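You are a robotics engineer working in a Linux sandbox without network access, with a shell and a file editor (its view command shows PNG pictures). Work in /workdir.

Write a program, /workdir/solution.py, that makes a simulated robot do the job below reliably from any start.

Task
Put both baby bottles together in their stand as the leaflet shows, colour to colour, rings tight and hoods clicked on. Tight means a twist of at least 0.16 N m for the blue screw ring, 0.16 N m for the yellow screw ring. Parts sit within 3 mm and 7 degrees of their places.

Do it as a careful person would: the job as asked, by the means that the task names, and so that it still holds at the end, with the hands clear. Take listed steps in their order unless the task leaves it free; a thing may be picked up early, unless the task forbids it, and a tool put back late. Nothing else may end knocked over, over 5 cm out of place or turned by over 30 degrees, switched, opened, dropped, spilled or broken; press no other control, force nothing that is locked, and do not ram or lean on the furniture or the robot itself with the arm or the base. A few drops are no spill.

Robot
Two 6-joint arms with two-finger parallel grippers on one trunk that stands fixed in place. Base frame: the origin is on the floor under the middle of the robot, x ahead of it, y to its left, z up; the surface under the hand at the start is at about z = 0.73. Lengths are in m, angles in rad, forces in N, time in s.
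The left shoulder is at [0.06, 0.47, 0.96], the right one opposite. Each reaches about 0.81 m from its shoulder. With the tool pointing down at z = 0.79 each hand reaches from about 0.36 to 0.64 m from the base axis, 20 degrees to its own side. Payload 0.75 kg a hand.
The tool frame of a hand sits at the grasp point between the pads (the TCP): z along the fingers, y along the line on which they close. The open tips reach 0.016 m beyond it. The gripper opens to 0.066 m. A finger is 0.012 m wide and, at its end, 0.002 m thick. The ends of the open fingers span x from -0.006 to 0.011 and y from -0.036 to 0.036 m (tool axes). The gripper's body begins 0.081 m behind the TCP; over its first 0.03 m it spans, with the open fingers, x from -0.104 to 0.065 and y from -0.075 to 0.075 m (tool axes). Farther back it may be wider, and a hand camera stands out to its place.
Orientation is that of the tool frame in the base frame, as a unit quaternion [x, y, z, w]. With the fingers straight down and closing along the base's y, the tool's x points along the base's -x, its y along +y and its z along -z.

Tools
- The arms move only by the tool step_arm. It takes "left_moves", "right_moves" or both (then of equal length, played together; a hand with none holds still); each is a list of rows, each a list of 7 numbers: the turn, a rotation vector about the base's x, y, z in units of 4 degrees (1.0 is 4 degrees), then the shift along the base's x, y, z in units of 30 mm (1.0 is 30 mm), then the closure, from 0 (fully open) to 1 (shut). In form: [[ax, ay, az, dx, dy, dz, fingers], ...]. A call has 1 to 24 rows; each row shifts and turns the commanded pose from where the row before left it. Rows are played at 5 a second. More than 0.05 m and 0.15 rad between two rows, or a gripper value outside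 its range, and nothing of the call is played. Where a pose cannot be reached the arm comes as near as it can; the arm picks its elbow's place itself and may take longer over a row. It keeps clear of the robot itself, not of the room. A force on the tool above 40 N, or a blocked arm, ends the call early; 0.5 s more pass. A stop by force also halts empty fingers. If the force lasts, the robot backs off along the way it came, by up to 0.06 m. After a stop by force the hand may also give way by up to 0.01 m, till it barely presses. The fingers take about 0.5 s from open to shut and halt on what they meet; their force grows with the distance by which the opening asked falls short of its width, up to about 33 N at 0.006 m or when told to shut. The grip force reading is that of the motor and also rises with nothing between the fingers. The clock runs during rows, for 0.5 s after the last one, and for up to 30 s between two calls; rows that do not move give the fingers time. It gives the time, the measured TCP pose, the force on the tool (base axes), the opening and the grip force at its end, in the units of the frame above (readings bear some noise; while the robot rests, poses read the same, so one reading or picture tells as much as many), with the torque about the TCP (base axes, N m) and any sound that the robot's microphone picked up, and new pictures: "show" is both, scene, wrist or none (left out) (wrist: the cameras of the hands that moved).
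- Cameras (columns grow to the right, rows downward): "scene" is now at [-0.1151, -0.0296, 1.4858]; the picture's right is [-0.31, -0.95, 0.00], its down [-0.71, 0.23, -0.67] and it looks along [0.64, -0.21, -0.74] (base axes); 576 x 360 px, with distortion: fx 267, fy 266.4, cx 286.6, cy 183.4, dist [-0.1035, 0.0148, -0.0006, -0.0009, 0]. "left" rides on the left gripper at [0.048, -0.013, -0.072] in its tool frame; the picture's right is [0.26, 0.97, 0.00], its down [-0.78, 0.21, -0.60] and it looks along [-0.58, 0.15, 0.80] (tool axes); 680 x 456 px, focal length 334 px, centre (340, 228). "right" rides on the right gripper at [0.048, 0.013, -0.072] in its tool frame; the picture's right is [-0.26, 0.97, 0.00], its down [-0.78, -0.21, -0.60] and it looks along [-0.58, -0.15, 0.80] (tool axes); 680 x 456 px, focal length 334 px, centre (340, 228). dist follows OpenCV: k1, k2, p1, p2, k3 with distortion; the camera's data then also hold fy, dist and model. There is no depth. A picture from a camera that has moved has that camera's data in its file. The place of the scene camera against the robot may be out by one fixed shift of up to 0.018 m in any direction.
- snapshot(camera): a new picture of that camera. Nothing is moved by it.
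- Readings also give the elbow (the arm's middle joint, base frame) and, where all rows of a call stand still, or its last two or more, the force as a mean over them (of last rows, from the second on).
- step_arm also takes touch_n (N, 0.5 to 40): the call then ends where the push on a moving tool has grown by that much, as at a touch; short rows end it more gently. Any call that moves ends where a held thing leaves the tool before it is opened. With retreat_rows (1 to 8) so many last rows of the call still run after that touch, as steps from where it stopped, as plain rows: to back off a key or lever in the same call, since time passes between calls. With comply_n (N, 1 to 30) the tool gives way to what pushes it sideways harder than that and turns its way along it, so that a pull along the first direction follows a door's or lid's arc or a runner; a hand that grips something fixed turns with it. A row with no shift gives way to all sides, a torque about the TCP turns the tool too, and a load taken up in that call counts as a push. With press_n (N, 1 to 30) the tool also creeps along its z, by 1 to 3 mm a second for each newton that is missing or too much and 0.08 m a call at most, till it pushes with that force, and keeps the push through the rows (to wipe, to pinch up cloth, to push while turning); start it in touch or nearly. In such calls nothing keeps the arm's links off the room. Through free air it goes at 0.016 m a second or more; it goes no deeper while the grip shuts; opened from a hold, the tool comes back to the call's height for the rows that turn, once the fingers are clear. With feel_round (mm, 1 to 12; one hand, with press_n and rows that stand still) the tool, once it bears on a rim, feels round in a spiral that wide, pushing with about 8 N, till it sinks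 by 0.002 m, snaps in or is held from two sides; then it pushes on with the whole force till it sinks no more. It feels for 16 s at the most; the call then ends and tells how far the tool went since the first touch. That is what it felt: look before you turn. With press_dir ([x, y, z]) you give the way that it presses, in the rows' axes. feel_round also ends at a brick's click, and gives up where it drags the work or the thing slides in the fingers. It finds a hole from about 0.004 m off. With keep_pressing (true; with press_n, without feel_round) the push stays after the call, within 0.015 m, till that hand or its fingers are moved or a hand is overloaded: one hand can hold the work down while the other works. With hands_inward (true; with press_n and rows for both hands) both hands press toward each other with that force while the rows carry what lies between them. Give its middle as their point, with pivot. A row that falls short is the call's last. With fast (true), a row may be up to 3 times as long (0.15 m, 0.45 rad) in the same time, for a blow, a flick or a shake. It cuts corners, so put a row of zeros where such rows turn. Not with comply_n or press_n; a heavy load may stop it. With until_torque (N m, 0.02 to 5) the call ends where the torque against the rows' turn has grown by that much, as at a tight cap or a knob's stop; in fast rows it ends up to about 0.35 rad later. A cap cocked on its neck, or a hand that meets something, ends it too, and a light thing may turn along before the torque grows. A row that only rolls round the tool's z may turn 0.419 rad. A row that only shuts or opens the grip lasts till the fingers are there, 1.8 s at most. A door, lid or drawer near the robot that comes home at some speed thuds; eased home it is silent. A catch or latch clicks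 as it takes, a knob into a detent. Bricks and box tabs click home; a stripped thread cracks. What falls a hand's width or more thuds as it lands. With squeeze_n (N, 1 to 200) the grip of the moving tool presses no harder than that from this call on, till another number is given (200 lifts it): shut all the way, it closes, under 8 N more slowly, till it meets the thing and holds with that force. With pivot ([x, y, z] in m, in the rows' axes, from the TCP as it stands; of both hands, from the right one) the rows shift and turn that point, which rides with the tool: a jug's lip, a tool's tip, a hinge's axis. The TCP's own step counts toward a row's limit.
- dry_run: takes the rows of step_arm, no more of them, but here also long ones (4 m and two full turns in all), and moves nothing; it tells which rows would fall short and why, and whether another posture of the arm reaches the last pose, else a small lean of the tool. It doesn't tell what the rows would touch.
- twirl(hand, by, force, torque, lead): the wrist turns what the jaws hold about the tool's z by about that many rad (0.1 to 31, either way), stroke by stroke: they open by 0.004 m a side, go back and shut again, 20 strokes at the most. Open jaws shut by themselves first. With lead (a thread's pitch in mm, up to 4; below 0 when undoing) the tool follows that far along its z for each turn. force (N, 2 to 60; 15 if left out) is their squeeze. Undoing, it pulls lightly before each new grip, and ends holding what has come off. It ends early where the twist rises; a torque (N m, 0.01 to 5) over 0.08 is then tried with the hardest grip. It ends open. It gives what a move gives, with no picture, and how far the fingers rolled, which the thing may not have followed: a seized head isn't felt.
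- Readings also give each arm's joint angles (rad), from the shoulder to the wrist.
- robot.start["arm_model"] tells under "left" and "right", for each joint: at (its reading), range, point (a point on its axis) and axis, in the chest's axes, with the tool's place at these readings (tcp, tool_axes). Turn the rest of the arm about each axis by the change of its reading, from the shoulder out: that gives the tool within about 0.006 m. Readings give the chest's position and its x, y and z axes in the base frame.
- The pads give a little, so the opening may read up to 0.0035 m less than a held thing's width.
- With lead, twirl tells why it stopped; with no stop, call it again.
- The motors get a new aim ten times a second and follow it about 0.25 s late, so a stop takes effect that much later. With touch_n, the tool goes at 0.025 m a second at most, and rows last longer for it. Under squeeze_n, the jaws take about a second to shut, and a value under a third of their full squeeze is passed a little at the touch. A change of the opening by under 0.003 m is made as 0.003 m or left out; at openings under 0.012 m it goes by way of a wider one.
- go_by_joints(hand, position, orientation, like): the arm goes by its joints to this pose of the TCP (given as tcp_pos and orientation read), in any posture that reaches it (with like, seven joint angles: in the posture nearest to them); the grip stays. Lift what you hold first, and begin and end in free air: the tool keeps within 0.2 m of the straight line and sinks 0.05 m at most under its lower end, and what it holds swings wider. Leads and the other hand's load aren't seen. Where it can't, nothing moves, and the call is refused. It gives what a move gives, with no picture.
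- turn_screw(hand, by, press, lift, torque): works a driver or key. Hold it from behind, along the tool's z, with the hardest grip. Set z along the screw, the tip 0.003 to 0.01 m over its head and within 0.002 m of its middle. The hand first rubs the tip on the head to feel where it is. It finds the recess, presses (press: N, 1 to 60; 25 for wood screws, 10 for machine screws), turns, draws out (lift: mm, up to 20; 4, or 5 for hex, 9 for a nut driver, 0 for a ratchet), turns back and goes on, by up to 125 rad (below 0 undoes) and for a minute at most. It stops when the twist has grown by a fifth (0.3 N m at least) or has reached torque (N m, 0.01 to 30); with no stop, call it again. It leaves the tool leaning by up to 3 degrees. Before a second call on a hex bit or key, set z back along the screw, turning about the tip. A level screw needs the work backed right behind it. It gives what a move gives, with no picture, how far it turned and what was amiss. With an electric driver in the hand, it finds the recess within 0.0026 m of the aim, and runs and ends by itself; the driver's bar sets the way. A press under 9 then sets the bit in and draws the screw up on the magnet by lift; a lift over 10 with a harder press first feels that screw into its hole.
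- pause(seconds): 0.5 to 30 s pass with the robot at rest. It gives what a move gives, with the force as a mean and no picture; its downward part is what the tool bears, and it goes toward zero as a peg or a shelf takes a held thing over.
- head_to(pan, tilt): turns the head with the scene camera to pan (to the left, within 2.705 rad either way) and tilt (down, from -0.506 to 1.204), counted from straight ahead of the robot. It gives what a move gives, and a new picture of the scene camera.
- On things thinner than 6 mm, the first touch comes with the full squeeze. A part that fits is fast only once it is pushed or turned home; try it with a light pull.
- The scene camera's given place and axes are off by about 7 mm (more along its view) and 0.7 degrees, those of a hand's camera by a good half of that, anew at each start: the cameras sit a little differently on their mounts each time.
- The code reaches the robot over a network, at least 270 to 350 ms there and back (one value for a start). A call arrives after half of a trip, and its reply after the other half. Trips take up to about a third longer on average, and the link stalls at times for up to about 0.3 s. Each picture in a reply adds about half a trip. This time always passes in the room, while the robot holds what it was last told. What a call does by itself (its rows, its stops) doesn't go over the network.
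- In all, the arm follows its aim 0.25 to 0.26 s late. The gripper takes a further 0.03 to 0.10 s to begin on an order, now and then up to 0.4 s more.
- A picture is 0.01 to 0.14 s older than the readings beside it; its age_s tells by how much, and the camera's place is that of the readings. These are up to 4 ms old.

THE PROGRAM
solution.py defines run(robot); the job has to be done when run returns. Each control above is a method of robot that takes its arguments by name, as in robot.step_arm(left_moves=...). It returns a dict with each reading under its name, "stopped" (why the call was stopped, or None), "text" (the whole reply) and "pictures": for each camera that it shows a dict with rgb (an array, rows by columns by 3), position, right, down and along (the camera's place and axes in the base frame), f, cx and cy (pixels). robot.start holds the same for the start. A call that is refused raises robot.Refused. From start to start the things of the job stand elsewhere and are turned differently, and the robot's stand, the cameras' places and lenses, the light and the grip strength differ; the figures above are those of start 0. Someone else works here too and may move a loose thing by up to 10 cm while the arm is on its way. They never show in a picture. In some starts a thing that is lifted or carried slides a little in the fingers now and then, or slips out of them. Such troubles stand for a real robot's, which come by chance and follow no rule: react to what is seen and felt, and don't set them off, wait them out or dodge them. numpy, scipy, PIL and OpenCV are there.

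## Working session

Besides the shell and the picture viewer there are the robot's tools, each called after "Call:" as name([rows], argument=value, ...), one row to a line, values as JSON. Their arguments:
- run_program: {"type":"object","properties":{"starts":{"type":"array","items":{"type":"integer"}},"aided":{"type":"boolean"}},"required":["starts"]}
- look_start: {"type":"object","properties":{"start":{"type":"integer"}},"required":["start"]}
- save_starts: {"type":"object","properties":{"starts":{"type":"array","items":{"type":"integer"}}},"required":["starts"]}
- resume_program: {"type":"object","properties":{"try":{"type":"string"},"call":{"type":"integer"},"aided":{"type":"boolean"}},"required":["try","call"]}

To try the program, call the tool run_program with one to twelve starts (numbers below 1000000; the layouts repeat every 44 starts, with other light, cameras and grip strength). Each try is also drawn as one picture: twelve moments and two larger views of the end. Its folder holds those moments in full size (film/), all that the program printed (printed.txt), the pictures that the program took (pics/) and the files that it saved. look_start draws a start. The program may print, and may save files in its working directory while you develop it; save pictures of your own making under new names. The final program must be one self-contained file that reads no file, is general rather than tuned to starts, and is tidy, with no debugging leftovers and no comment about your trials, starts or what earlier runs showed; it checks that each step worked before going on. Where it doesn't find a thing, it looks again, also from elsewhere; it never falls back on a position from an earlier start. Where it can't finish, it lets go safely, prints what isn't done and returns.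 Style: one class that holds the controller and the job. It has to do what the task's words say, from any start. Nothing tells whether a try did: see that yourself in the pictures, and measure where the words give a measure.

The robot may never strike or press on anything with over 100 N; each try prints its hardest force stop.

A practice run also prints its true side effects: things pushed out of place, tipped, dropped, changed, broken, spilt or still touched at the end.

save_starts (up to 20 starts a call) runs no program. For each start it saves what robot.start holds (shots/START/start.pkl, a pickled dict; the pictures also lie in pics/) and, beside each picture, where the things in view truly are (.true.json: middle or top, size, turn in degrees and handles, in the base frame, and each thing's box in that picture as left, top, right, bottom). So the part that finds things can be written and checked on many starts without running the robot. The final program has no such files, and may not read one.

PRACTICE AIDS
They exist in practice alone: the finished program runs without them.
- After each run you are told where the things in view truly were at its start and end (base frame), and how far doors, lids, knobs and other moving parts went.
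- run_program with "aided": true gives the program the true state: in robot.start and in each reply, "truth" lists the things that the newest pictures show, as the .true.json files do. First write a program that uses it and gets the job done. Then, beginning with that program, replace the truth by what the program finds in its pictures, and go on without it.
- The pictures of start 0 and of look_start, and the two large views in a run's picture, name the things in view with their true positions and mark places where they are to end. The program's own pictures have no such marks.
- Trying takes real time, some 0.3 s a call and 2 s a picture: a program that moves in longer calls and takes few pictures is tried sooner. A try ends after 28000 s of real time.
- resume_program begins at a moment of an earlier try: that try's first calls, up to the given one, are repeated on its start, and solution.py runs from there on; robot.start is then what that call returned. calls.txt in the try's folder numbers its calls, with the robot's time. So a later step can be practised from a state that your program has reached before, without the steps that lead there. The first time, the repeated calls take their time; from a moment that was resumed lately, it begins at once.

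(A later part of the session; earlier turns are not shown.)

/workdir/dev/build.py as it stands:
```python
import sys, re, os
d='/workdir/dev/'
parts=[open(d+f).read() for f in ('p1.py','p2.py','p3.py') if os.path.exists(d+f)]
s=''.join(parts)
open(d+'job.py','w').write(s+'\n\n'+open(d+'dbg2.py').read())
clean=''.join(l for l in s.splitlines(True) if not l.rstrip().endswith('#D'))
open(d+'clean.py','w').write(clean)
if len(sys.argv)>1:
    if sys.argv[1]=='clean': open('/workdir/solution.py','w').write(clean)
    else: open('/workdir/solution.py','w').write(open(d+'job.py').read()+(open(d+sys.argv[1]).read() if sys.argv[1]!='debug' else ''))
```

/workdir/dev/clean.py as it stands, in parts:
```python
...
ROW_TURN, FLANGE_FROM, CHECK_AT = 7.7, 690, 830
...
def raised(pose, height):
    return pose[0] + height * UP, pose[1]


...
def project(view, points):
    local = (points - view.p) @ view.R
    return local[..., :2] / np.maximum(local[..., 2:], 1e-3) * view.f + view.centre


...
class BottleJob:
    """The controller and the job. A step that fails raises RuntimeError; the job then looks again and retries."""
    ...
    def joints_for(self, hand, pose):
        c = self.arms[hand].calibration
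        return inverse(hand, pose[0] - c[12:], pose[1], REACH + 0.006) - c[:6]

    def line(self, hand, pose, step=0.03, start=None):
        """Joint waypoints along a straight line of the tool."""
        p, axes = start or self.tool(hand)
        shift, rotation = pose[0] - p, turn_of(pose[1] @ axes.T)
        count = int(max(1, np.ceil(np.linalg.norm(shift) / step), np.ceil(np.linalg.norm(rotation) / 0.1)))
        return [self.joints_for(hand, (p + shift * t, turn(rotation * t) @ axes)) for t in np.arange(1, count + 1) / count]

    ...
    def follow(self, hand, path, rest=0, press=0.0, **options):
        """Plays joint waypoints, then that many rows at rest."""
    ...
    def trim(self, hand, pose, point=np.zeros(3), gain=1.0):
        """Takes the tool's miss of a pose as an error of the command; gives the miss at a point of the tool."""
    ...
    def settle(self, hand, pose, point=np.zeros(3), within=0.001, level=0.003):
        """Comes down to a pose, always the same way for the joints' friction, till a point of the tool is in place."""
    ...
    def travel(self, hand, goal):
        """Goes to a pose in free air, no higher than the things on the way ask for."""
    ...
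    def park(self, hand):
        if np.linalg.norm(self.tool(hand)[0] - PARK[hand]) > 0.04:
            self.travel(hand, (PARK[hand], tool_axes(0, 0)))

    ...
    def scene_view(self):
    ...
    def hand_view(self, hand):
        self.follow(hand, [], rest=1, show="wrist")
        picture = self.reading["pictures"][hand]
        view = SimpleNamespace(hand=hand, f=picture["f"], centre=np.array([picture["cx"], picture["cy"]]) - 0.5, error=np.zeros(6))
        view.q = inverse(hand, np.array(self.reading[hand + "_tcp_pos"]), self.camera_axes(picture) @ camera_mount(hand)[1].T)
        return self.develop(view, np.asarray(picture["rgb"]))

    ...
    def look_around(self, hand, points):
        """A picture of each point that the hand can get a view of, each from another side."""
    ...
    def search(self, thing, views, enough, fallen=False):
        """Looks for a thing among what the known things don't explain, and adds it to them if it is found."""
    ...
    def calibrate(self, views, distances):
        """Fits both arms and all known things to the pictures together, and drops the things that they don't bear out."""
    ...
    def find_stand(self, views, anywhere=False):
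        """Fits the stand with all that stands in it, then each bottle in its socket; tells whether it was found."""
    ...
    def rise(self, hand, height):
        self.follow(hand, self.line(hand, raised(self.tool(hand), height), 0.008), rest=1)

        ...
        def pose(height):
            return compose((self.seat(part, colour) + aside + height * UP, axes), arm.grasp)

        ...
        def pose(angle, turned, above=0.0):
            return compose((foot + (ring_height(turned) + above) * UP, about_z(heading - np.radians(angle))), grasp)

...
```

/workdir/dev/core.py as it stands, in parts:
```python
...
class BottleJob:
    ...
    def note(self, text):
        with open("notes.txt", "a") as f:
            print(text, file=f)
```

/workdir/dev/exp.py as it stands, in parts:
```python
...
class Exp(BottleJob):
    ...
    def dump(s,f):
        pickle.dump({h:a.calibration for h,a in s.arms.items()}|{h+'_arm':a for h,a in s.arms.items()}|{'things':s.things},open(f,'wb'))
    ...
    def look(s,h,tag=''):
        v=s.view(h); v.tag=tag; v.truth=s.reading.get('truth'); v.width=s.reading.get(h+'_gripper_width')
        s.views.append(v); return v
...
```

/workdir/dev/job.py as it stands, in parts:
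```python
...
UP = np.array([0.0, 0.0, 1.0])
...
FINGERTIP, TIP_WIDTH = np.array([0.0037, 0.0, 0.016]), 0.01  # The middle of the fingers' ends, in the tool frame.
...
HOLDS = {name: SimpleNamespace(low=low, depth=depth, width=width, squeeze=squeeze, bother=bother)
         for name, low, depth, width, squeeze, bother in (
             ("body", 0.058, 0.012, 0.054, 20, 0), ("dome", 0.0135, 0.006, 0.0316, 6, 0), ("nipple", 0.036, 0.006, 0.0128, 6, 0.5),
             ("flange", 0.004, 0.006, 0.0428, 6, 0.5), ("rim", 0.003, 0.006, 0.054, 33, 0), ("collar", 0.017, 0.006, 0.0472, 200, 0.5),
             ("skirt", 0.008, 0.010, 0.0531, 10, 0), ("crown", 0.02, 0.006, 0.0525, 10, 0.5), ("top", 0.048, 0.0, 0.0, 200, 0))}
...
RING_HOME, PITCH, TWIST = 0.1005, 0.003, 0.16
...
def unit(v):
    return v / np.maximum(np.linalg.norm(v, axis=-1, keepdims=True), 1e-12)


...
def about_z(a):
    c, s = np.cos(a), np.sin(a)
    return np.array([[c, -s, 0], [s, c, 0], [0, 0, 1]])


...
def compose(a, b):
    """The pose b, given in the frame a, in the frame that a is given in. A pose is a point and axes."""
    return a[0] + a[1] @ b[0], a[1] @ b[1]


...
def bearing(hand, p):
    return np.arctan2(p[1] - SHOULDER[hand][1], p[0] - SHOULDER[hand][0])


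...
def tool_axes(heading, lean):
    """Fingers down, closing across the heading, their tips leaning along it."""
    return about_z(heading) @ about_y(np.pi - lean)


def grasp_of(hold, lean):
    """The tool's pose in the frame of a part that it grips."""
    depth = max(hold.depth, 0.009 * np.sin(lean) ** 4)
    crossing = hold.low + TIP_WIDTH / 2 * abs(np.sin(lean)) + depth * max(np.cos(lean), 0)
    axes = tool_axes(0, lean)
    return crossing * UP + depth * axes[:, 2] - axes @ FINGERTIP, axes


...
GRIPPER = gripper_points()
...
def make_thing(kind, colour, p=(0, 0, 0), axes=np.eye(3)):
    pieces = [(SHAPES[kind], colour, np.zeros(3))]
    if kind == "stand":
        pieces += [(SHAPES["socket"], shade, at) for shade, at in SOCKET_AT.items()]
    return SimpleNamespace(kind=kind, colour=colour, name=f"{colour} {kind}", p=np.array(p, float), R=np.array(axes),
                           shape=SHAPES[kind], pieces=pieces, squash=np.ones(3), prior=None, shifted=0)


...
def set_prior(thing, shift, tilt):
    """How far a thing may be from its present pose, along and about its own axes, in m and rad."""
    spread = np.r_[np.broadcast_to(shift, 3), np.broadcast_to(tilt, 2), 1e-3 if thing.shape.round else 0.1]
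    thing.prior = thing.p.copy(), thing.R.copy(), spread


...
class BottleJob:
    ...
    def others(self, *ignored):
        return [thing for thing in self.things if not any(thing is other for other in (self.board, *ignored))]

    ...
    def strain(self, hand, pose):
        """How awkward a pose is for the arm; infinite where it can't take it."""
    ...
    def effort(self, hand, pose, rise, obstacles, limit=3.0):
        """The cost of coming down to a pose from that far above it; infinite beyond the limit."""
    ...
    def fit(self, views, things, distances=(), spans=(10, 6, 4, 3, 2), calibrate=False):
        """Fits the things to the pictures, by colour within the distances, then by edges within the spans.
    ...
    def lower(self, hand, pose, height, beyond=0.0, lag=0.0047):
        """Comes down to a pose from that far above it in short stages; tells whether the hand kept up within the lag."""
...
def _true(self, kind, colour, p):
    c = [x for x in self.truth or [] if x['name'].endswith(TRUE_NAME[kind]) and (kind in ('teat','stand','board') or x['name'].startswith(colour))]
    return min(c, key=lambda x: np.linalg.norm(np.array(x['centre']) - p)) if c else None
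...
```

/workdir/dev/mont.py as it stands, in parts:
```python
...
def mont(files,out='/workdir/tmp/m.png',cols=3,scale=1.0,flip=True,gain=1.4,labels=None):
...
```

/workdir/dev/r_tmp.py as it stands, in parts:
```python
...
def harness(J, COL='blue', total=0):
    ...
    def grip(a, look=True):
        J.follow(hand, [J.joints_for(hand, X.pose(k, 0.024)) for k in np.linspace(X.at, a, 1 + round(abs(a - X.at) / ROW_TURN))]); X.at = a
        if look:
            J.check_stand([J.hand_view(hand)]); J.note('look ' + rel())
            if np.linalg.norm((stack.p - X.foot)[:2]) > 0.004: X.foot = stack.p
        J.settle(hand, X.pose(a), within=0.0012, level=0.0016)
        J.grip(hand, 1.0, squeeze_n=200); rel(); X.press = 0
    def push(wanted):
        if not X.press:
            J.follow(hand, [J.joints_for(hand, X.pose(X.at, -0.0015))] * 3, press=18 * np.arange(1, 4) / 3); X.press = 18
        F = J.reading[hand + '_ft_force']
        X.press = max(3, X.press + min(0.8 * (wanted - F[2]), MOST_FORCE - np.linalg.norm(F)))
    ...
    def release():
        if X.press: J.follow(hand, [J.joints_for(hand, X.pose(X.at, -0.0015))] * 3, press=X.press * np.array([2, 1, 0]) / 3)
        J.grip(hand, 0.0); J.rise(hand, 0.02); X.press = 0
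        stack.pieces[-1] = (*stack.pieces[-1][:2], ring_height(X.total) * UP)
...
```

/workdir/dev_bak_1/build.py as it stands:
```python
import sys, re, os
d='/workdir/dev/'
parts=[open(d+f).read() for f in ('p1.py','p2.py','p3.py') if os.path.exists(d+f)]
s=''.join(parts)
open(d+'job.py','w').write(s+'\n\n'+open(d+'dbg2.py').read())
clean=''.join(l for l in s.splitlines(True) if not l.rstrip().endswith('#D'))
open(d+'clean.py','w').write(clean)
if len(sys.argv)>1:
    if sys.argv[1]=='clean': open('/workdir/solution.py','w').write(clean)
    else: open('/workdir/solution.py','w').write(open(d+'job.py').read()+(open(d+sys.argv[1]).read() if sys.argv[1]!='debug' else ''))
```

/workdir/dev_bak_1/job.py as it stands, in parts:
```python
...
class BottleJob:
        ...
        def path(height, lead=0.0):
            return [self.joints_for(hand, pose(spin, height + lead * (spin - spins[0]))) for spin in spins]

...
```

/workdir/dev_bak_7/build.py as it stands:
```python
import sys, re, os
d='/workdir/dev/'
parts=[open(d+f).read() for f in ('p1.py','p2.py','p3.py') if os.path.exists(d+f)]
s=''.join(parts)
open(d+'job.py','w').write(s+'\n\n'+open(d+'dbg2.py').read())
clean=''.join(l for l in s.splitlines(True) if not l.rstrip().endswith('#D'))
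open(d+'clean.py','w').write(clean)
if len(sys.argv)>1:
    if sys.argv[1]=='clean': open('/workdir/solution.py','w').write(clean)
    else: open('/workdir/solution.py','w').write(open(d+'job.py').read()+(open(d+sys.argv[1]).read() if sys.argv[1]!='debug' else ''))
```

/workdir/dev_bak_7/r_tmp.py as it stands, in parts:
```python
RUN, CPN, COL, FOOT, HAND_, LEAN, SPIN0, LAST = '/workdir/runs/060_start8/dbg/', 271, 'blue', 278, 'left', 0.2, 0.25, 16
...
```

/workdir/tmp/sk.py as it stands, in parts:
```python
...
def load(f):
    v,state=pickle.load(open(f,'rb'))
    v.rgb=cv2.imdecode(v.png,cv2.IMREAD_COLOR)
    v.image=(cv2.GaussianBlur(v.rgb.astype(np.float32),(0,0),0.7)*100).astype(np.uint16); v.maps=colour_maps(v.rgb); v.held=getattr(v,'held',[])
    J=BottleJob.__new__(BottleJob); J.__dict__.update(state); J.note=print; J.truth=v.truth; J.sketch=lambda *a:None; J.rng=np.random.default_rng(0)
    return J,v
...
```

```bash
cd /workdir; python3 dev/build.py; cat > tmp/ecc.py <<'E'
import sys; sys.path.insert(0,'tmp'); sys.path.insert(0,'dev')
from sk import *
def fitone(J,v,colour):
    T=v.truth
    def find(kind,col,p=None):
        c=[t for t in T if kind in t['name'].lower() and col in t['name'].lower() and 'stand' not in t['name'].lower()] if 'name' in T[0] else None
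        return c
    J.truth=T
    b=_true(J,'bottle',colour,0); r=_true(J,'ring',colour,0)
    if b is None or r is None or r['centre'][2]<0.83: return
    st=J.stacks[colour]
    if len(st.pieces)!=3: return
    bottle=make_thing('bottle',colour,st.p); teat=make_thing('teat','tan',st.p+0.1058*UP); ring=make_thing('ring',colour,st.p+(r['foot_top_z'][0]-0.748)*UP)
    J.things=[t for t in J.things if t is not st]+[bottle,teat,ring]
    set_prior(ring,[0.002,0.002,0.0005],0.0005); set_prior(teat,[0.002,0.002,0.0002],0.0005)
    s=J.fit([v],[ring,teat],(),(6,4,3,2,2))
    return ring,teat,s,r,b
import job; _true=job._true
if __name__=='__main__':
  for run in sys.argv[1:]:
    notes=open(run+'/notes.txt').read()
    print(run)
    for f in sorted(glob.glob(run+'/dbg/0*_stand.pkl')):
        try: J,v=load(f)
        except Exception as e: print(e); continue
        if not v.hand or J.arms[v.hand].load: continue
        tool=J.tool(v.hand,v.q)[0]
        for colour,st in J.stacks.items():
            if np.linalg.norm((tool-st.p)[:2])<0.02 and len(st.pieces)==3:
                o=fitone(J,v,colour)
                if o:
                    ring,teat,s,r,b=o; d=(teat.p-ring.p)*1000
                    cam=unit((ring.p-v.p)*[1,1,0]); 
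                    print('  ',f[-14:-10],colour,'z',r['foot_top_z'][0],'rel',int((r['yaw']-b['yaw'])%360),'byaw',int(b['yaw']),'d',np.round(d[:2],2),'along/across',round(d@cam,2),round(d@np.cross(UP,cam),2),'share',np.round(s,2))
E
grep -n "def _true" -A14 dev/dbg2.py; time python3 tmp/ecc.py runs/060_start8 runs/064_start10 runs/067_start102
```

```text
25:def _true(self, kind, colour, p):
26-    c = [x for x in self.truth or [] if x['name'].endswith(TRUE_NAME[kind]) and (kind in ('teat','stand','board') or x['name'].startswith(colour))]
27-    return min(c, key=lambda x: np.linalg.norm(np.array(x['centre']) - p)) if c else None
28:def _true_offset(self, part, colour):
29-    a = _true(self, part.kind, part.colour, middle_of(part))
30-    b = _true(self, 'stand' if part.kind == 'bottle' else 'bottle', colour, part.p)
31-    if not (a and b): return ''
32-    at = about_z(np.radians(b['yaw'] + 90)) @ SOCKET_AT[colour] if part.kind == 'bottle' else 0
33-    return f"TRUE d {np.round((np.array(a['centre']) - b['centre'] - at)[:2] * 1000, 1)} z {a['foot_top_z'][0]} tilt {a['tilt']} mine z {part.p[2]:.4f}"
34:def _true_ring(self, colour):
35-    a, b, s = _true(self, 'ring', colour, 0), _true(self, 'bottle', colour, 0), _true(self, 'stand', colour, 0)
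36-    return f"TRUE z {a['foot_top_z'][0]} rel {(a['yaw'] - b['yaw']) % 360:.0f} bottle {b['yaw']} {b['centre']} stand yaw {s and s['yaw']}" if a and b else ''
37-def _sketch(self, view, tag, part=None):
38-    os.makedirs("dbg", exist_ok=True)
39-    state = {k: v for k, v in vars(self).items() if k in ("things", "arms", "stand", "stacks", "loose", "board")}
40-    pickle.dump((_slim(view), state), open(f"dbg/{view.call:04d}_{tag}.pkl", "wb"))
41-def _checkpoint(self, steps):
42-    if hasattr(self, "resume_steps"):
43-        del steps[:len(steps) - self.__dict__.pop("resume_steps")]
44-    self.calls = getattr(self, "calls", 0)
45-    self.note(f"== {steps[0][0]}  call {self.calls} t={self.reading['t']} cpu {time.process_time():.0f}")
46-    os.makedirs("dbg", exist_ok=True)
47-    pickle.dump({k: v for k, v in vars(self).items() if k not in ("robot", "reading")} | {"resume_steps": len(steps)}, open(f"dbg/cp_{self.calls}.pkl", "wb"))
48-    if len(steps) <= getattr(self, "stop_at", 0): raise SystemExit
runs/060_start8
   0282 blue z 0.855 rel 29 byaw 134 d [-0.08  0.43] along/across 0.11 0.43 share [0.83 0.99]
   0290 blue z 0.854 rel 267 byaw 133 d [-0.06  0.55] along/across 0.18 0.52 share [0.83 0.99]
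   0298 blue z 0.853 rel 145 byaw 131 d [-0.18  0.53] along/across 0.08 0.55 share [0.86 1.  ]
   0306 blue z 0.852 rel 23 byaw 130 d [-0.16  0.34] along/across 0.0 0.37 share [0.86 1.  ]
   0314 blue z 0.851 rel 260 byaw 129 d [-0.21 -0.03] along/across -0.2 0.07 share [0.93 1.  ]
   0323 blue z 0.85 rel 139 byaw 128 d [-0.28  0.06] along/across -0.22 0.17 share [0.92 1.  ]
   0342 blue z 0.849 rel 17 byaw 124 d [-0.15 -0.1 ] along/across -0.18 -0.02 share [0.92 0.99]
   0354 blue z 0.849 rel 17 byaw 79 d [-0.7  -0.56] along/across 0.6 -0.67 share [0.92 0.99]
   0372 blue z 0.849 rel 18 byaw -161 d [ 0.29 -0.92] along/across 0.92 0.31 share [0.9 1. ]
   0387 blue z 0.849 rel 18 byaw -72 d [ 0.3  -0.23] along/across 0.17 -0.33 share [0.85 1.  ]
   0395 blue z 0.849 rel 17 byaw -101 d [ 0.62 -0.59] along/across 0.66 -0.54 share [0.94 0.98]
   0463 yellow z 0.855 rel 160 byaw 108 d [-0.54  0.85] along/across 0.99 -0.13 share [0.63 0.89]
   0473 yellow z 0.853 rel 323 byaw 106 d [-0.7  0.6] along/across 0.91 0.11 share [0.65 0.93]
   0483 yellow z 0.852 rel 125 byaw 104 d [-1.21  0.71] along/across 1.32 0.46 share [0.63 0.86]
   0493 yellow z 0.85 rel 291 byaw 102 d [-0.53  1.79] along/across 1.7 -0.77 share [0.55 0.8 ]
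   0516 yellow z 0.849 rel 96 byaw 97 d [-0.53  1.7 ] along/across 1.63 -0.71 share [0.58 0.88]
   0531 yellow z 0.849 rel 24 byaw 30 d [ 0.67 -0.12] along/across 0.68 -0.04 share [0.63 0.88]
   0563 blue z 0.849 rel 18 byaw -103 d [-2.28 -0.05] along/across -1.96 -1.17 share [0.5 0. ]
   0619 yellow z 0.849 rel 23 byaw 31 d [ 0.02 -0.42] along/across -0.23 -0.36 share [0.77 0.  ]
runs/064_start10
   0256 blue z 0.855 rel 131 byaw 135 d [ 0.35 -0.08] along/across 0.29 -0.2 share [0.86 1.  ]
   0265 blue z 0.854 rel 24 byaw 134 d [ 0.06 -0.04] along/across 0.04 -0.06 share [0.91 1.  ]
   0276 blue z 0.853 rel 278 byaw 133 d [ 0.07 -0.08] along/across 0.03 -0.1 share [0.89 1.  ]
   0286 blue z 0.852 rel 170 byaw 133 d [ 0.06 -0.2 ] along/across -0.01 -0.21 share [0.92 1.  ]
   0297 blue z 0.851 rel 62 byaw 133 d [-0.06 -0.17] along/across -0.12 -0.14 share [0.94 1.  ]
   0310 blue z 0.851 rel 314 byaw 133 d [ 0.17 -0.29] along/across 0.04 -0.33 share [0.9 1. ]
   0323 blue z 0.85 rel 207 byaw 132 d [ 0.05 -0.33] along/across -0.08 -0.32 share [0.93 1.  ]
   0334 blue z 0.849 rel 150 byaw 132 d [-0.24  0.36] along/across -0.09 0.43 share [0.92 1.  ]
   0344 blue z 0.849 rel 44 byaw 133 d [ 0.14 -0.63] along/across -0.12 -0.63 share [0.89 0.98]
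   0353 blue z 0.849 rel 349 byaw 89 d [-0.07 -0.77] along/across 0.74 -0.25 share [0.91 1.  ]
   0461 yellow z 0.855 rel 200 byaw -147 d [-0.33  1.38] along/across 1.35 0.46 share [0.86 0.95]
   0471 yellow z 0.854 rel 93 byaw -148 d [0.85 1.78] along/across 1.84 -0.72 share [0.84 0.92]
   0482 yellow z 0.853 rel 346 byaw -150 d [-0.69  0.99] along/across 0.92 0.77 share [0.8  0.99]
   0491 yellow z 0.852 rel 238 byaw -150 d [-0.44  0.62] along/across 0.57 0.5 share [0.75 0.98]
   0502 yellow z 0.851 rel 132 byaw -152 d [0.47 0.72] along/across 0.75 -0.4 share [0.74 0.98]
   0514 yellow z 0.851 rel 25 byaw -152 d [0.64 0.83] along/across 0.88 -0.56 share [0.78 0.99]
   0526 yellow z 0.85 rel 277 byaw -153 d [-0.65  0.86] along/across 0.81 0.71 share [0.72 1.  ]
   0536 yellow z 0.849 rel 220 byaw -154 d [-0.72  0.79] along/across 0.72 0.78 share [0.77 1.  ]
   0546 yellow z 0.849 rel 115 byaw -156 d [-0.66  0.67] along/across 0.6 0.72 share [0.77 1.  ]
   0557 yellow z 0.849 rel 58 byaw 164 d [0.41 0.25] along/across 0.34 0.34 share [0.89 0.8 ]
   0591 blue z 0.849 rel 350 byaw 88 d [-0.73  0.51] along/across -0.89 0.04 share [0.6 0. ]
   0639 yellow z 0.849 rel 58 byaw 164 d [-0.64 -0.45] along/across -0.78 0.03 share [0.43 0.  ]
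runs/067_start102
   0029 blue z 0.855 rel 218 byaw 157 d [ 0.11 -0.07] along/across 0.05 -0.12 share [0.85 0.97]
   0038 blue z 0.854 rel 81 byaw 157 d [-0.09  0.89] along/across 0.43 0.78 share [0.92 0.97]
   0047 blue z 0.853 rel 304 byaw 156 d [-0.39  0.5 ] along/across -0.02 0.63 share [0.9  0.97]
   0059 blue z 0.852 rel 166 byaw 156 d [-0.4   0.38] along/across -0.1 0.54 share [0.89 0.99]
   0068 blue z 0.85 rel 27 byaw 155 d [-0.01 -0.24] along/across -0.15 -0.19 share [0.87 1.  ]
real	0m6.842s
user	0m6.327s
sys	0m0.597s
```

```bash
cd /workdir; cat > tmp/zoom.py <<'E'
import sys; sys.path.insert(0,'tmp'); sys.path.insert(0,'dev')
from sk import *
ims=[];labs=[]
for a in sys.argv[1:]:
    run,call,col=a.split(':')
    J,v=load(glob.glob(f'runs/{run}/dbg/{int(call):04d}_stand.pkl')[0])
    px=project(v,np.array([J.stacks[col].p+0.122*UP]))
    px=(px[0] if isinstance(px,tuple) else px)[0].astype(int)
    im=cv2.copyMakeBorder(v.rgb[...,::-1],200,200,200,200,cv2.BORDER_CONSTANT)[px[1]+200-110:px[1]+200+100,px[0]+200-105:px[0]+200+105]
    ims.append(cv2.resize(im,None,fx=2.6,fy=2.6,interpolation=cv2.INTER_CUBIC)); labs.append(a)
mont(ims,cols=3,scale=1.0,gain=1.2,labels=labs)
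E
python3 tmp/zoom.py 060_start8:323:blue 060_start8:354:blue 060_start8:372:blue 060_start8:387:blue 064_start10:344:blue 064_start10:353:blue
```

```text
(no output)
```

View /workdir/tmp/m.png

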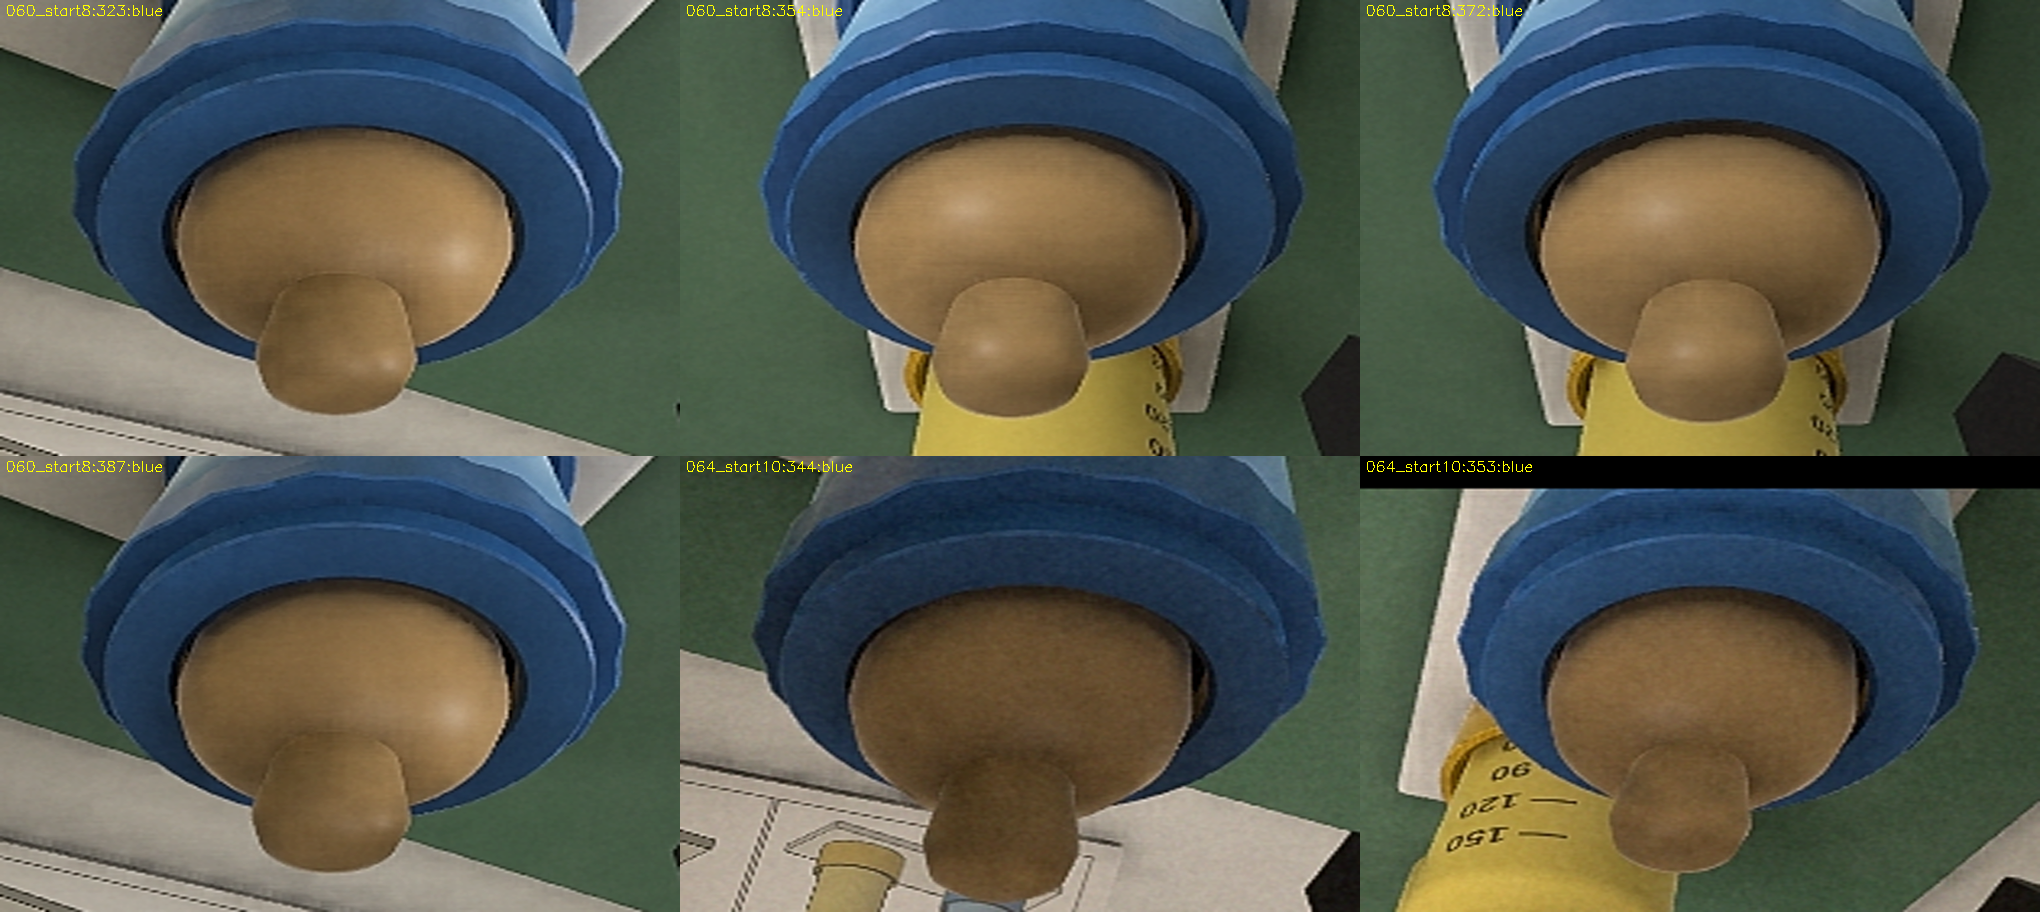

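```bash
cd /workdir; cat > tmp/zp.py <<'E'
import re,glob,collections
import numpy as np
rows=[]
for d in sorted(glob.glob('runs/0[3-6]*')):
    try: L=open(d+'/notes.txt').read().splitlines()
    except: continue
    last=None
    for l in L:
        if l.startswith('== tighten'): last=None; tot=0; first=True
        m=re.search(r'TRUE z ([\d.]+) rel (\d+)',l)
        if m and 'tot' in dir():
            z,rel=float(m[1]),int(m[2])
            if last is None:
                if z<0.8545: tot=None
            elif tot is not None: tot+=(last-rel+100)%360-100
            last=rel
            if tot is not None: rows.append((z,tot,d))
by=collections.defaultdict(list)
for z,t,d in rows: by[z].append(t)
for z in sorted(by,reverse=True): v=sorted(by[z]); print(z,len(v),v[:10],v[-10:])
E
python3 tmp/zp.py; grep -h "^look" runs/06[1-3]*/notes.txt | head; ls runs/061_start8 runs/063_start8 runs/066_start102; head -30 runs/063_start8/printed.txt | cut -c1-220
```

```text
0.855 95 [-2, -2, 0, 0, 0, 0, 0, 0, 0, 0] [0, 0, 0, 0, 0, 0, 0, 0, 0, 0]
0.854 33 [60, 62, 74, 74, 86, 86, 91, 91, 92, 93] [135, 137, 137, 138, 145, 150, 152, 152, 153, 157]
0.853 57 [181, 181, 183, 184, 184, 185, 196, 197, 197, 198] [270, 273, 273, 273, 273, 274, 275, 275, 279, 290]
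0.852 58 [299, 304, 304, 306, 314, 319, 320, 321, 321, 321] [404, 404, 404, 404, 407, 409, 409, 410, 411, 412]
0.851 35 [425, 427, 428, 428, 428, 428, 429, 429, 433, 435] [488, 489, 533, 534, 534, 534, 535, 536, 536, 537]
0.85 67 [538, 540, 541, 546, 546, 547, 547, 547, 548, 549] [641, 643, 643, 644, 644, 646, 647, 648, 649, 654]
0.849 159 [666, 669, 672, 673, 674, 674, 681, 681, 684, 684] [870, 870, 1088, 1103, 1148, 1176, 1216, 1227, 1464, 1586]
0.848 49 [725, 733, 740, 748, 755, 763, 770, 778, 786, 793] [862, 862, 862, 862, 863, 863, 863, 864, 865, 865]
0.847 11 [865, 865, 865, 865, 865, 865, 865, 865, 865, 865] [865, 865, 865, 865, 865, 865, 865, 865, 865, 865]
runs/061_start8:
calls.txt
film.png
notes.txt
printed.txt
solution.py

runs/063_start8:
calls.txt
film
film.png
notes.txt
pics
printed.txt
solution.py

runs/066_start102:
calls.txt
film
film.png
pics
printed.txt
solution.py
('625(13) 642(7) 656(14) 672(9) 687(13)', 0)
pass 3
  t60 per 3 n 16 688->799 spin 12 bt 0 F [-5.3, 3.8, 21.9] T 0.14
  t73 per 1 n -15 799->684 spin -2 bt 1 F [-5.2, 8.9, 25.8] T -0.16
pass 1
  t85 per 1 n 15 684->798 spin 2 bt 0 F [-5.8, 4.3, 21.4] T 0.13
  t97 per 1 n -15 798->685 spin -2 bt 0 F [-5.3, 9.1, 21.3] T -0.15
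pass 3
  t105 per 3 n 15 685->793 spin 6 bt 0 F [-5.8, 4.3, 21.5] T 0.12
  t112 per 3 n -14 793->685 spin -1 bt 0 F [-3.6, 8.3, 23.0] T -0.13
pass 1
  t147 per 1 n 16 687->807 spin 3 bt 0 F [-7.6, 5.5, 23.0] T 0.15
  t165 per 1 n -16 807->686 spin -2 bt 0 F [-5.0, 8.5, 23.6] T -0.16
pass 3
  t173 per 3 n 16 686->803 spin 6 bt 0 F [-7.0, 4.1, 23.6] T 0.12
  t182 per 3 n -16 803->686 spin -2 bt 0 F [-4.9, 8.5, 25.4] T -0.17
pass 1
  t198 per 1 n 16 686->804 spin 1 bt 0 F [-7.7, 6.2, 22.7] T 0.16
  t216 per 1 n -16 804->686 spin -2 bt 0 F [-5.6, 8.5, 22.9] T -0.13
pass 3
  t224 per 3 n 16 686->801 spin 5 bt 0 F [-5.8, 5.4, 21.5] T 0.11
  t233 per 3 n -15 801->685 spin -1 bt 0 F [-5.9, 8.3, 23.7] T -0.09
pass 1
  t248 per 1 n 15 685->801 spin 2 bt 0 F [-7.3, 6.7, 22.2] T 0.18
  t266 per 1 n -15 801->685 spin -2 bt 0 F [-4.6, 8.9, 23.2] T -0.15
pass 3
  t275 per 3 n 15 685->795 spin 8 bt 0 F [-5.5, 6.0, 24.8] T 0.11
  t282 per 3 n -15 795->685 spin -1 bt 0 F [-4.0, 8.6, 22.7] T -0.17
pass 1
  t296 per 1 n 15 685->794 spin 2 bt 0 F [-5.4, 6.6, 21.7] T 0.15
```

```bash
cd /workdir; head -3 runs/067_start102/calls.txt | cut -c1-200; tail -22 runs/067_start102/calls.txt | cut -c1-160; cat runs/067_start102/printed.txt | cut -c1-200; sed -n 1,24p dev/dbg2.py
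```

```text
1 5.4 s step_arm
2 11.1 s step_arm
3 12.1 s step_arm
339 879.8 s step_arm
340 881.3 s step_arm
341 882.8 s step_arm
342 884.3 s step_arm
343 885.8 s step_arm
344 887.3 s step_arm
345 888.8 s step_arm
346 890.3 s step_arm
347 891.7 s step_arm
348 893.1 s step_arm
349 894.8 s step_arm
350 898.7 s step_arm
351 902.4 s step_arm
352 904.1 s step_arm
353 905.7 s step_arm
354 907.1 s step_arm
355 908.8 s step_arm
356 910.4 s step_arm
357 911.8 s step_arm
358 913.4 s step_arm
359 914.6 s step_arm
360 916.3 s step_arm
stroke left 0.2 138.6
at 690 688.0 calls 75 255
pass 1 255 calls 75
  by 139 (0->138)  from 688 total 715 spin 111  F [-7.9, 5.6, 26.7] T 0.31
  by 30 (99->128)  from 715 total 715 spin 31  F [-7.9, 4.9, 26.5] T 0.37
  by -8 (129->122)  from 715 total 715 spin -6  F [8.0, -8.1, 37.0] T -0.33
  by -8 (121->114)  from 715 total 715 spin -8  F [6.7, -5.9, 32.0] T -0.41
  by -8 (113->106)  from 715 total 715 spin -8  F [7.1, -5.7, 30.8] T -0.34
  by -15 (105->91)  from 715 total 714 spin -14  F [6.3, -6.8, 29.2] T -0.39
  by -30 (90->61)  from 714 total 715 spin -31  F [4.7, -5.2, 31.0] T -0.37
  by -30 (60->30)  from 715 total 715 spin -30  F [-4.6, 5.5, 25.2] T -0.36
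  by -30 (139->110)  from 715 total 714 spin -27  F [7.1, -8.2, 34.7] T -0.46
  by -30 (109->79)  from 714 total 714 spin -31  F [8.5, -7.1, 30.5] T -0.38
  by -30 (79->49)  from 714 total 714 spin -30  F [-3.4, 4.1, 25.0] T -0.37
  by -30 (49->19)  from 714 total 715 spin -31  F [-5.4, 8.2, 29.8] T -0.38
locked
import pickle, time, os, copy
np.set_printoptions(linewidth=200, suppress=True, legacy="1.25")
TRUE_NAME={'bottle':'baby bottle','ring':'screw ring','hood':'bottle hood','teat':'bottle teat','stand':'bottle stand','board':'draining board'}
def _note(self, text):
    with open("notes.txt", "a") as f: print(text, file=f)
    if text.startswith("=="): self.fails = 0
    if text.startswith("  !!"):
        self.fails = getattr(self, "fails", 0) + 1
        if self.fails >= 4: raise SystemExit
def _log(self, hand):
    self.calls = getattr(self, "calls", 0) + 1
    r = self.reading
    if "out of reach" in r["text"]: self.note("   ! " + r["text"][:400])
    if r["stopped"] or "heard" in r["text"]:
        self.note(f"   ! t={r['t']} call {self.calls} {r['stopped']} {[l for l in r['text'].splitlines() if l.startswith('heard')]}")
def _keep(self, view, rgb):
    if view.hand is None: self.calls = getattr(self, "calls", 0) + 1
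    view.png = cv2.imencode(".png", rgb, [cv2.IMWRITE_PNG_COMPRESSION, 1])[1]
    view.truth = self.reading.get("truth"); view.t = self.reading.get("t"); view.call = self.calls
    self.truth = view.truth
def _slim(v): return SimpleNamespace(**{k: x for k, x in vars(v).items() if k not in ("image", "maps")})
def _dump_survey(self, scene, views):
    pickle.dump((_slim(scene), [_slim(v) for v in views]), open("survey.pkl", "wb"))
    if getattr(self, "only_survey", False): raise SystemExit
```

```bash
cd /workdir; cat dev/r_j3.py | head -20; cat > dev/x_l.py <<'E'
def reload(robot, f='/workdir/runs/067_start102/state690.pkl', at=19, total=715, COL='blue'):
    state, foot, _, _ = pickle.load(open(f, 'rb'))
    J = BottleJob(robot); aims = {h: a.aim for h, a in J.arms.items()}; J.__dict__.update(state); J.calls = 0
    for h, a in J.arms.items(): a.aim = aims[h]; a.closure = 0.0
    X = harness(J, COL, total); X.foot, X.at = foot, at
    return J, X
def say(t): print(t.split(' tb')[0], t[t.index(' tb'):t.index(' ring')], t[t.index(' F '):], flush=True)
def light(X, by, press, pace=1, up=0.0, **kw):
    """A turn with this commanded push."""
    J, hand = X.J, X.hand
    J.follow(hand, [J.joints_for(hand, X.pose(X.at, up))] * 3, press=np.linspace(X.press, press, 4)[1:]); X.press = press
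    before = X.total
    path = [J.joints_for(hand, X.pose(X.at + a, up, a)) for a in np.linspace(0, by, 1 + int(np.ceil(abs(by) / pace / ROW_TURN - .01)))]
    X.at += by
    J.follow(hand, path, press=press, fast=pace > 1, **kw)
    X.F, X.T = J.reading[hand + '_ft_force'], J.reading[hand + '_ft_torque']
    text = f"  by {by:.0f} press {press} from {before:.0f} {X.look(by)} F {X.F} T {X.T[2]}"
    J.note(text); say(text)
E
cat > dev/r_l1.py <<'E'
def run(robot):
    J, X = reload(robot)
    X.grip(10)
    for press in (0, 3, 6, 9, 12):
        light(X, 30, press); light(X, 30, press); light(X, -30, press); light(X, -30, press)
    X.release()
E
cat dev/x_g.py dev/x_l.py dev/r_l1.py > dev/r_tmp.py; python3 dev/build.py r_tmp.py
```

```text
def run(robot):
    import time
    t0 = time.time()
    X = setup(robot, 323, 610)
    X.grip(0); X.bit(0, 17, ramp=2, show='wrist'); print(X.sweep(685, 17)); X.release()
    def go(n, per, press=20, ramp=0):
        before = X.total
        k = max(1, int(round(abs(n) / per)))
        X.bit(n, press, per=abs(n) / k, ramp=ramp, **(dict(fast=True) if per > 1.05 else {}))
        print(f"  t{time.time() - t0:.0f} per {per} n {n:.0f} {before:.0f}->{X.total:.0f} spin {X.spin:.0f} bt {X.bt} F {X.F} T {X.T[2]}", flush=True)
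        return abs(X.spin) > 10
    def regrip(h):
        X.release(); X.grip(h); X.bit(0, 20, ramp=3)
    X.grip(0); X.bit(0, 20, ramp=3)
    i = 0
    while time.time() - t0 < 900:
        per = (3, 1, 3, 1)[i % 4]; i += 1
        if X.at > 1.5: regrip(0)
        print('pass', per)
        caught = go(min(LAST - X.at, (812 - X.total) / 7.7), per)
```

Call:
resume_program(try="067_start102", call=360, aided=true)

```text
start 102: the program ran to its end; ended at 1002 s after 48 calls; force stops 0; side effects: none; picture: runs/068_start102/film.png
truly, at the start (base frame, m): blue baby bottle middle [0.477, 0.161, 0.796], turned 175.0 degrees; bottle teat middle [0.562, 0.082, 0.764], turned -117.0 degrees; yellow baby bottle middle [0.555, -0.167, 0.796], turned -117.0 degrees; bottle teat middle [0.539, -0.072, 0.764], turned 110.0 degrees; blue screw ring middle [0.32, -0.263, 0.75], turned -150.0 degrees; blue bottle hood middle [0.385, 0.225, 0.764], turned -180.0 degrees; yellow screw ring middle [0.301, 0.132, 0.75], turned 91.0 degrees; yellow bottle hood middle [0.324, -0.074, 0.764], turned 53.0 degrees; green draining board middle [0.42, -0.015, 0.735], turned -90.0 degrees; bottle stand middle [0.45, -0.015, 0.759], turned -90.0 degrees
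truly, at the end (base frame, m): blue baby bottle middle [0.45, 0.041, 0.804], turned -130.0 degrees; bottle teat middle [0.45, 0.041, 0.878], turned -36.0 degrees; yellow baby bottle middle [0.449, -0.069, 0.804], turned -101.0 degrees; bottle teat middle [0.45, -0.069, 0.878], turned -39.0 degrees; blue screw ring middle [0.45, 0.041, 0.86], turned 93.0 degrees; blue bottle hood middle [0.385, 0.225, 0.764], turned -180.0 degrees; yellow screw ring middle [0.301, 0.132, 0.75], turned 91.0 degrees; yellow bottle hood middle [0.324, -0.074, 0.764], turned 53.0 degrees; bottle stand middle [0.449, -0.014, 0.759], turned -90.0 degrees; green draining board middle [0.42, -0.015, 0.735], turned -90.0 degrees; bottle leaflet middle [0.729, -0.068, 0.863], turned -88.0 degrees
stroke left 0.2 138.6
  by 30 press 0 from 716 total 715 spin 30  tb 95 t111  F [3.9, -5.3, 7.5] T 0.14
  by 30 press 0 from 715 total 715 spin 30  tb 95 t000  F [-2.7, 3.4, 4.1] T 0.12
  by -30 press 0 from 715 total 715 spin -29  tb 95 t000  F [-6.8, 7.8, 1.4] T -0.11
  by -30 press 0 from 715 total 715 spin -30  tb 95 t000  F [-7.2, 8.5, 3.2] T -0.13
  by 30 press 3 from 715 total 715 spin 29  tb 95 t000  F [5.3, -5.6, 10.2] T 0.2
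  by 30 press 3 from 715 total 715 spin 30  tb 95 t000  F [1.2, -0.8, 7.1] T 0.17
  by -30 press 3 from 715 total 715 spin -29  tb 95 t000  F [-5.2, 7.2, 5.8] T -0.1
  by -30 press 3 from 715 total 715 spin -30  tb 95 t000  F [-6.8, 7.4, 5.3] T -0.14
  by 30 press 6 from 715 total 716 spin 28  tb 94 t000  F [3.6, -4.8, 12.6] T 0.18
  by 30 press 6 from 716 total 716 spin 30  tb 94 t111  F [-2.4, 2.8, 10.0] T 0.13
  by -30 press 6 from 716 total 715 spin -28  tb 95 t000  F [-3.8, 5.0, 8.3] T -0.17
  by -30 press 6 from 715 total 715 spin -30  tb 95 t000  F [-3.9, 6.1, 8.9] T -0.19
  by 30 press 9 from 715 total 715 spin 29  tb 95 t000  F [4.1, -4.3, 14.3] T 0.17
  by 30 press 9 from 715 total 715 spin 30  tb 95 t000  F [5.4, -4.8, 14.6] T 0.18
  by -30 press 9 from 715 total 715 spin -29  tb 95 t000  F [-4.5, 5.9, 13.5] T -0.25
  by -30 press 9 from 715 total 715 spin -30  tb 95 t000  F [-4.7, 6.1, 12.4] T -0.19
  by 30 press 12 from 715 total 715 spin 29  tb 95 t000  F [2.8, -3.2, 16.9] T 0.25
  by 30 press 12 from 715 total 715 spin 30  tb 95 t000  F [2.0, -2.4, 16.3] T 0.22
  by -30 press 12 from 715 total 715 spin -29  tb 95 t000  F [-3.1, 3.2, 16.2] T -0.28
  by -30 press 12 from 715 total 715 spin -30  tb 95 t000  F [-2.7, 5.6, 14.8] T -0.28
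```

```bash
cd /workdir; cat > tmp/hold.py <<'E'
import sys; sys.path.insert(0,'dev')
from job import *
from scipy.spatial import cKDTree
state,foot,_,_=pickle.load(open('runs/067_start102/state690.pkl','rb'))
J=BottleJob.__new__(BottleJob); J.__dict__.update(state)
stack=J.stacks['blue']
def steady_pose(stack,heading,lean,z):
    axes=tool_axes(heading,lean)
    return stack.p+z*UP+0.007*axes[:,2]-axes@FINGERTIP,axes
for holder,turner in (('right','left'),('left','right')):
    res=[]
    for lean in (1.0,1.15,1.3,1.45,-1.0,-1.15,-1.3):
        for z in (0.06,0.07,0.08):
            for hd in np.radians(np.arange(-180,180,7.5)):
                pose=steady_pose(stack,hd,lean,z)
                back=(pose[0]-0.05*pose[1][:,2],pose[1])
                s=max(J.strain(holder,pose),J.strain(holder,back))
                if s==np.inf: continue
                room=min(J.room(p,J.others(stack)) for p in (pose,back))
                if room<0.006: continue
                res.append((s,lean,z,round(np.degrees(hd)),round(room,3),pose))
    print(holder,len(res))
    # turner strokes
    out=[]
    for s,lean,z,hd,room,pose in res:
        tree=cKDTree(GRIPPER@pose[1].T+pose[0])
        for tl in (0,0.2,0.4,0.6):
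            grasp=grasp_of(HOLDS['collar'],tl)
            spins=bearing(turner,stack.p)+np.radians(np.arange(13,-14,-1)*ROW_TURN)
            key=(turner,tl)
            if key not in globals().setdefault('C',{}):
                C[key]=[(compose((stack.p+RING_HOME*UP,about_z(sp)),grasp)) for sp in spins]
                C[key]=[(p,J.effort(turner,p,0.04,J.others(stack),tl**2+0.55)<np.inf) for p in C[key]]
            d=np.array([tree.query(GRIPPER@p[1].T+p[0])[0].min() if ok else 0 for p,ok in C[key]])
            out.append((int((d>0.02).sum()),int((d>0.03).sum()),round(d.max(),3),tl,round(s,2),lean,z,hd,room))
    for o in sorted(out,reverse=True)[:8]: print('  ',o)
    for o in sorted(out,key=lambda o:(-o[1],o[4]))[:8]: print(' b',o)
E
time python3 tmp/hold.py
```

```text
right 67
   (5, 2, 0.032, 0.6, 0.51, 1.45, 0.07, 7, 0.015)
   (4, 1, 0.032, 0.6, 0.5, 1.45, 0.07, 0, 0.02)
   (4, 1, 0.031, 0.4, 0.51, 1.45, 0.07, 7, 0.015)
   (4, 0, 0.025, 0.6, 0.51, 1.45, 0.08, 7, 0.024)
   (3, 0, 0.029, 0.4, 0.5, 1.45, 0.07, 0, 0.02)
   (3, 0, 0.025, 0.6, 0.5, 1.45, 0.08, 0, 0.027)
   (3, 0, 0.023, 0.4, 0.51, 1.45, 0.08, 7, 0.024)
   (2, 1, 0.034, 0.6, 0.43, 1.3, 0.06, 15, 0.019)
 b (5, 2, 0.032, 0.6, 0.51, 1.45, 0.07, 7, 0.015)
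 b (2, 1, 0.034, 0.6, 0.43, 1.3, 0.06, 15, 0.019)
 b (4, 1, 0.032, 0.6, 0.5, 1.45, 0.07, 0, 0.02)
 b (4, 1, 0.031, 0.4, 0.51, 1.45, 0.07, 7, 0.015)
 b (0, 0, 0, 0, 0.25, -1.15, 0.07, -180, 0.017)
 b (0, 0, 0.013, 0.2, 0.25, -1.15, 0.07, -180, 0.017)
 b (0, 0, 0.011, 0.4, 0.25, -1.15, 0.07, -180, 0.017)
 b (0, 0, 0.01, 0.6, 0.25, -1.15, 0.07, -180, 0.017)
left 197
   (7, 7, 0.045, 0.6, 0.39, 1.45, 0.06, -112, 0.012)
   (7, 7, 0.036, 0.6, 0.39, 1.45, 0.07, -112, 0.022)
   (7, 6, 0.044, 0.6, 0.41, 1.45, 0.06, -105, 0.012)
   (7, 6, 0.034, 0.6, 0.41, 1.45, 0.07, -105, 0.021)
   (7, 5, 0.043, 0.6, 0.43, 1.45, 0.06, -98, 0.009)
   (7, 5, 0.043, 0.6, 0.39, 1.3, 0.06, -120, 0.023)
   (7, 5, 0.033, 0.6, 0.43, 1.45, 0.07, -98, 0.018)
   (7, 3, 0.034, 0.6, 0.38, 1.3, 0.07, -120, 0.033)
 b (7, 7, 0.045, 0.6, 0.39, 1.45, 0.06, -112, 0.012)
 b (7, 7, 0.036, 0.6, 0.39, 1.45, 0.07, -112, 0.022)
 b (7, 6, 0.044, 0.6, 0.41, 1.45, 0.06, -105, 0.012)
 b (7, 6, 0.034, 0.6, 0.41, 1.45, 0.07, -105, 0.021)
 b (7, 5, 0.043, 0.6, 0.39, 1.3, 0.06, -120, 0.023)
 b (7, 5, 0.043, 0.6, 0.43, 1.45, 0.06, -98, 0.009)
 b (7, 5, 0.033, 0.6, 0.43, 1.45, 0.07, -98, 0.018)
 b (5, 4, 0.038, 0.6, 0.33, 1.15, 0.06, -120, 0.023)
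real	0m1.939s
user	0m2.001s
sys	0m0.052s
```

```bash
cd /workdir; cat > dev/r_l2.py <<'E'
def steady_pose(stack, heading, lean, z):
    axes = tool_axes(heading, lean)
    return stack.p + z * UP + 0.007 * axes[:, 2] - axes @ FINGERTIP, axes
def run(robot):
    from scipy.spatial import cKDTree
    J, X = reload(robot)
    stack = J.stacks['blue']
    J.rise('left', 0.06)
    scene = J.scene_view()
    places = np.column_stack([np.resize([0.05, -0.04, 0.1], 7), -np.linspace(0.2, -0.08, 7), np.full(7, 0.03)])
    views = J.look_around('right', J.board.p + places)
    keep = list(J.things); left = J.arms['left'].calibration
    J.calibrate([scene] + views, (0.035, 0.012)); J.things = keep; J.calibrate([scene] + views, ()); J.things = keep
    J.arms['left'].calibration = left
    J.find_stand(views[-4:]); print('stack', stack.p)
    J.park('right')
    # holder
    hp = lambda: steady_pose(stack, np.radians(-120), 1.3, 0.06)
    back = lambda d: (hp()[0] - d * hp()[1][:, 2], hp()[1])
    J.travel('left', raised(back(0.06), 0.03))
    J.settle('left', back(0.06), within=0.002)
    p0 = stack.p
    print('found', J.find_stand([J.hand_view('left')]), stack.p - p0)
    for d in (0.03, 0.0):
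        J.follow('left', J.line('left', back(d), 0.005), rest=1); print('miss', J.trim('left', back(d), gain=0.8))
    J.follow('left', J.line('left', back(0), 0.005), rest=1, show='wrist')
    print('width', J.grip('left', 1.0, squeeze_n=200), X.look())
    stack.p = p0
    pose = J.tool('left'); tree = cKDTree(GRIPPER @ pose[1].T + pose[0])
    grasp = grasp_of(HOLDS['collar'], 0.6)
    spins = bearing('right', stack.p) + np.radians(np.arange(13, -14, -1) * ROW_TURN)
    P = [compose((stack.p + RING_HOME * UP, about_z(s)), grasp) for s in spins]
    d = np.array([tree.query(GRIPPER @ p[1].T + p[0])[0].min() if J.effort('right', p, 0.04, J.others(stack), 0.91) < np.inf else 0 for p in P])
    print(np.round(d, 3)); ok = np.flatnonzero(d > 0.025)
    heading, span = spins[ok[0]], ROW_TURN * (len(ok) - 1)
    rp = lambda a, above=0.0: compose((stack.p + (RING_HOME + 0.0005 + above) * UP, about_z(heading - np.radians(a))), grasp)
    J.travel('right', rp(0, 0.07))
    J.find_stand([J.hand_view('right')]); print('stack', stack.p)
    J.settle('right', rp(0, 0.024), within=0.004); J.settle('right', rp(0), within=0.0012, level=0.0016)
    print('width', J.grip('right', 1.0, squeeze_n=200), X.look())
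    J.follow('right', [], rest=1, show='both'); X.look()
    pickle.dump(({k: v for k, v in vars(J).items() if k not in ("robot", "reading")}, heading, span, X.total), open("two.pkl", "wb"))
    print('calls', J.calls)
    for a in np.arange(2, span, 2.0):
        J.follow('right', [J.joints_for('right', rp(a))])
        print(a, X.look(2).split(' ring')[0], J.reading['right_ft_force'], J.reading['right_ft_torque'], J.reading['left_ft_force'], J.reading['left_ft_torque'], flush=True)
    J.grip('right', 0.0); J.rise('right', 0.06); J.grip('left', 0.0)
    J.follow('left', J.line('left', back(0.06), 0.005), rest=1)
E
cat dev/x_g.py dev/x_l.py dev/r_l2.py > dev/r_tmp.py; python3 dev/build.py r_tmp.py
```

```text
(no output)
```

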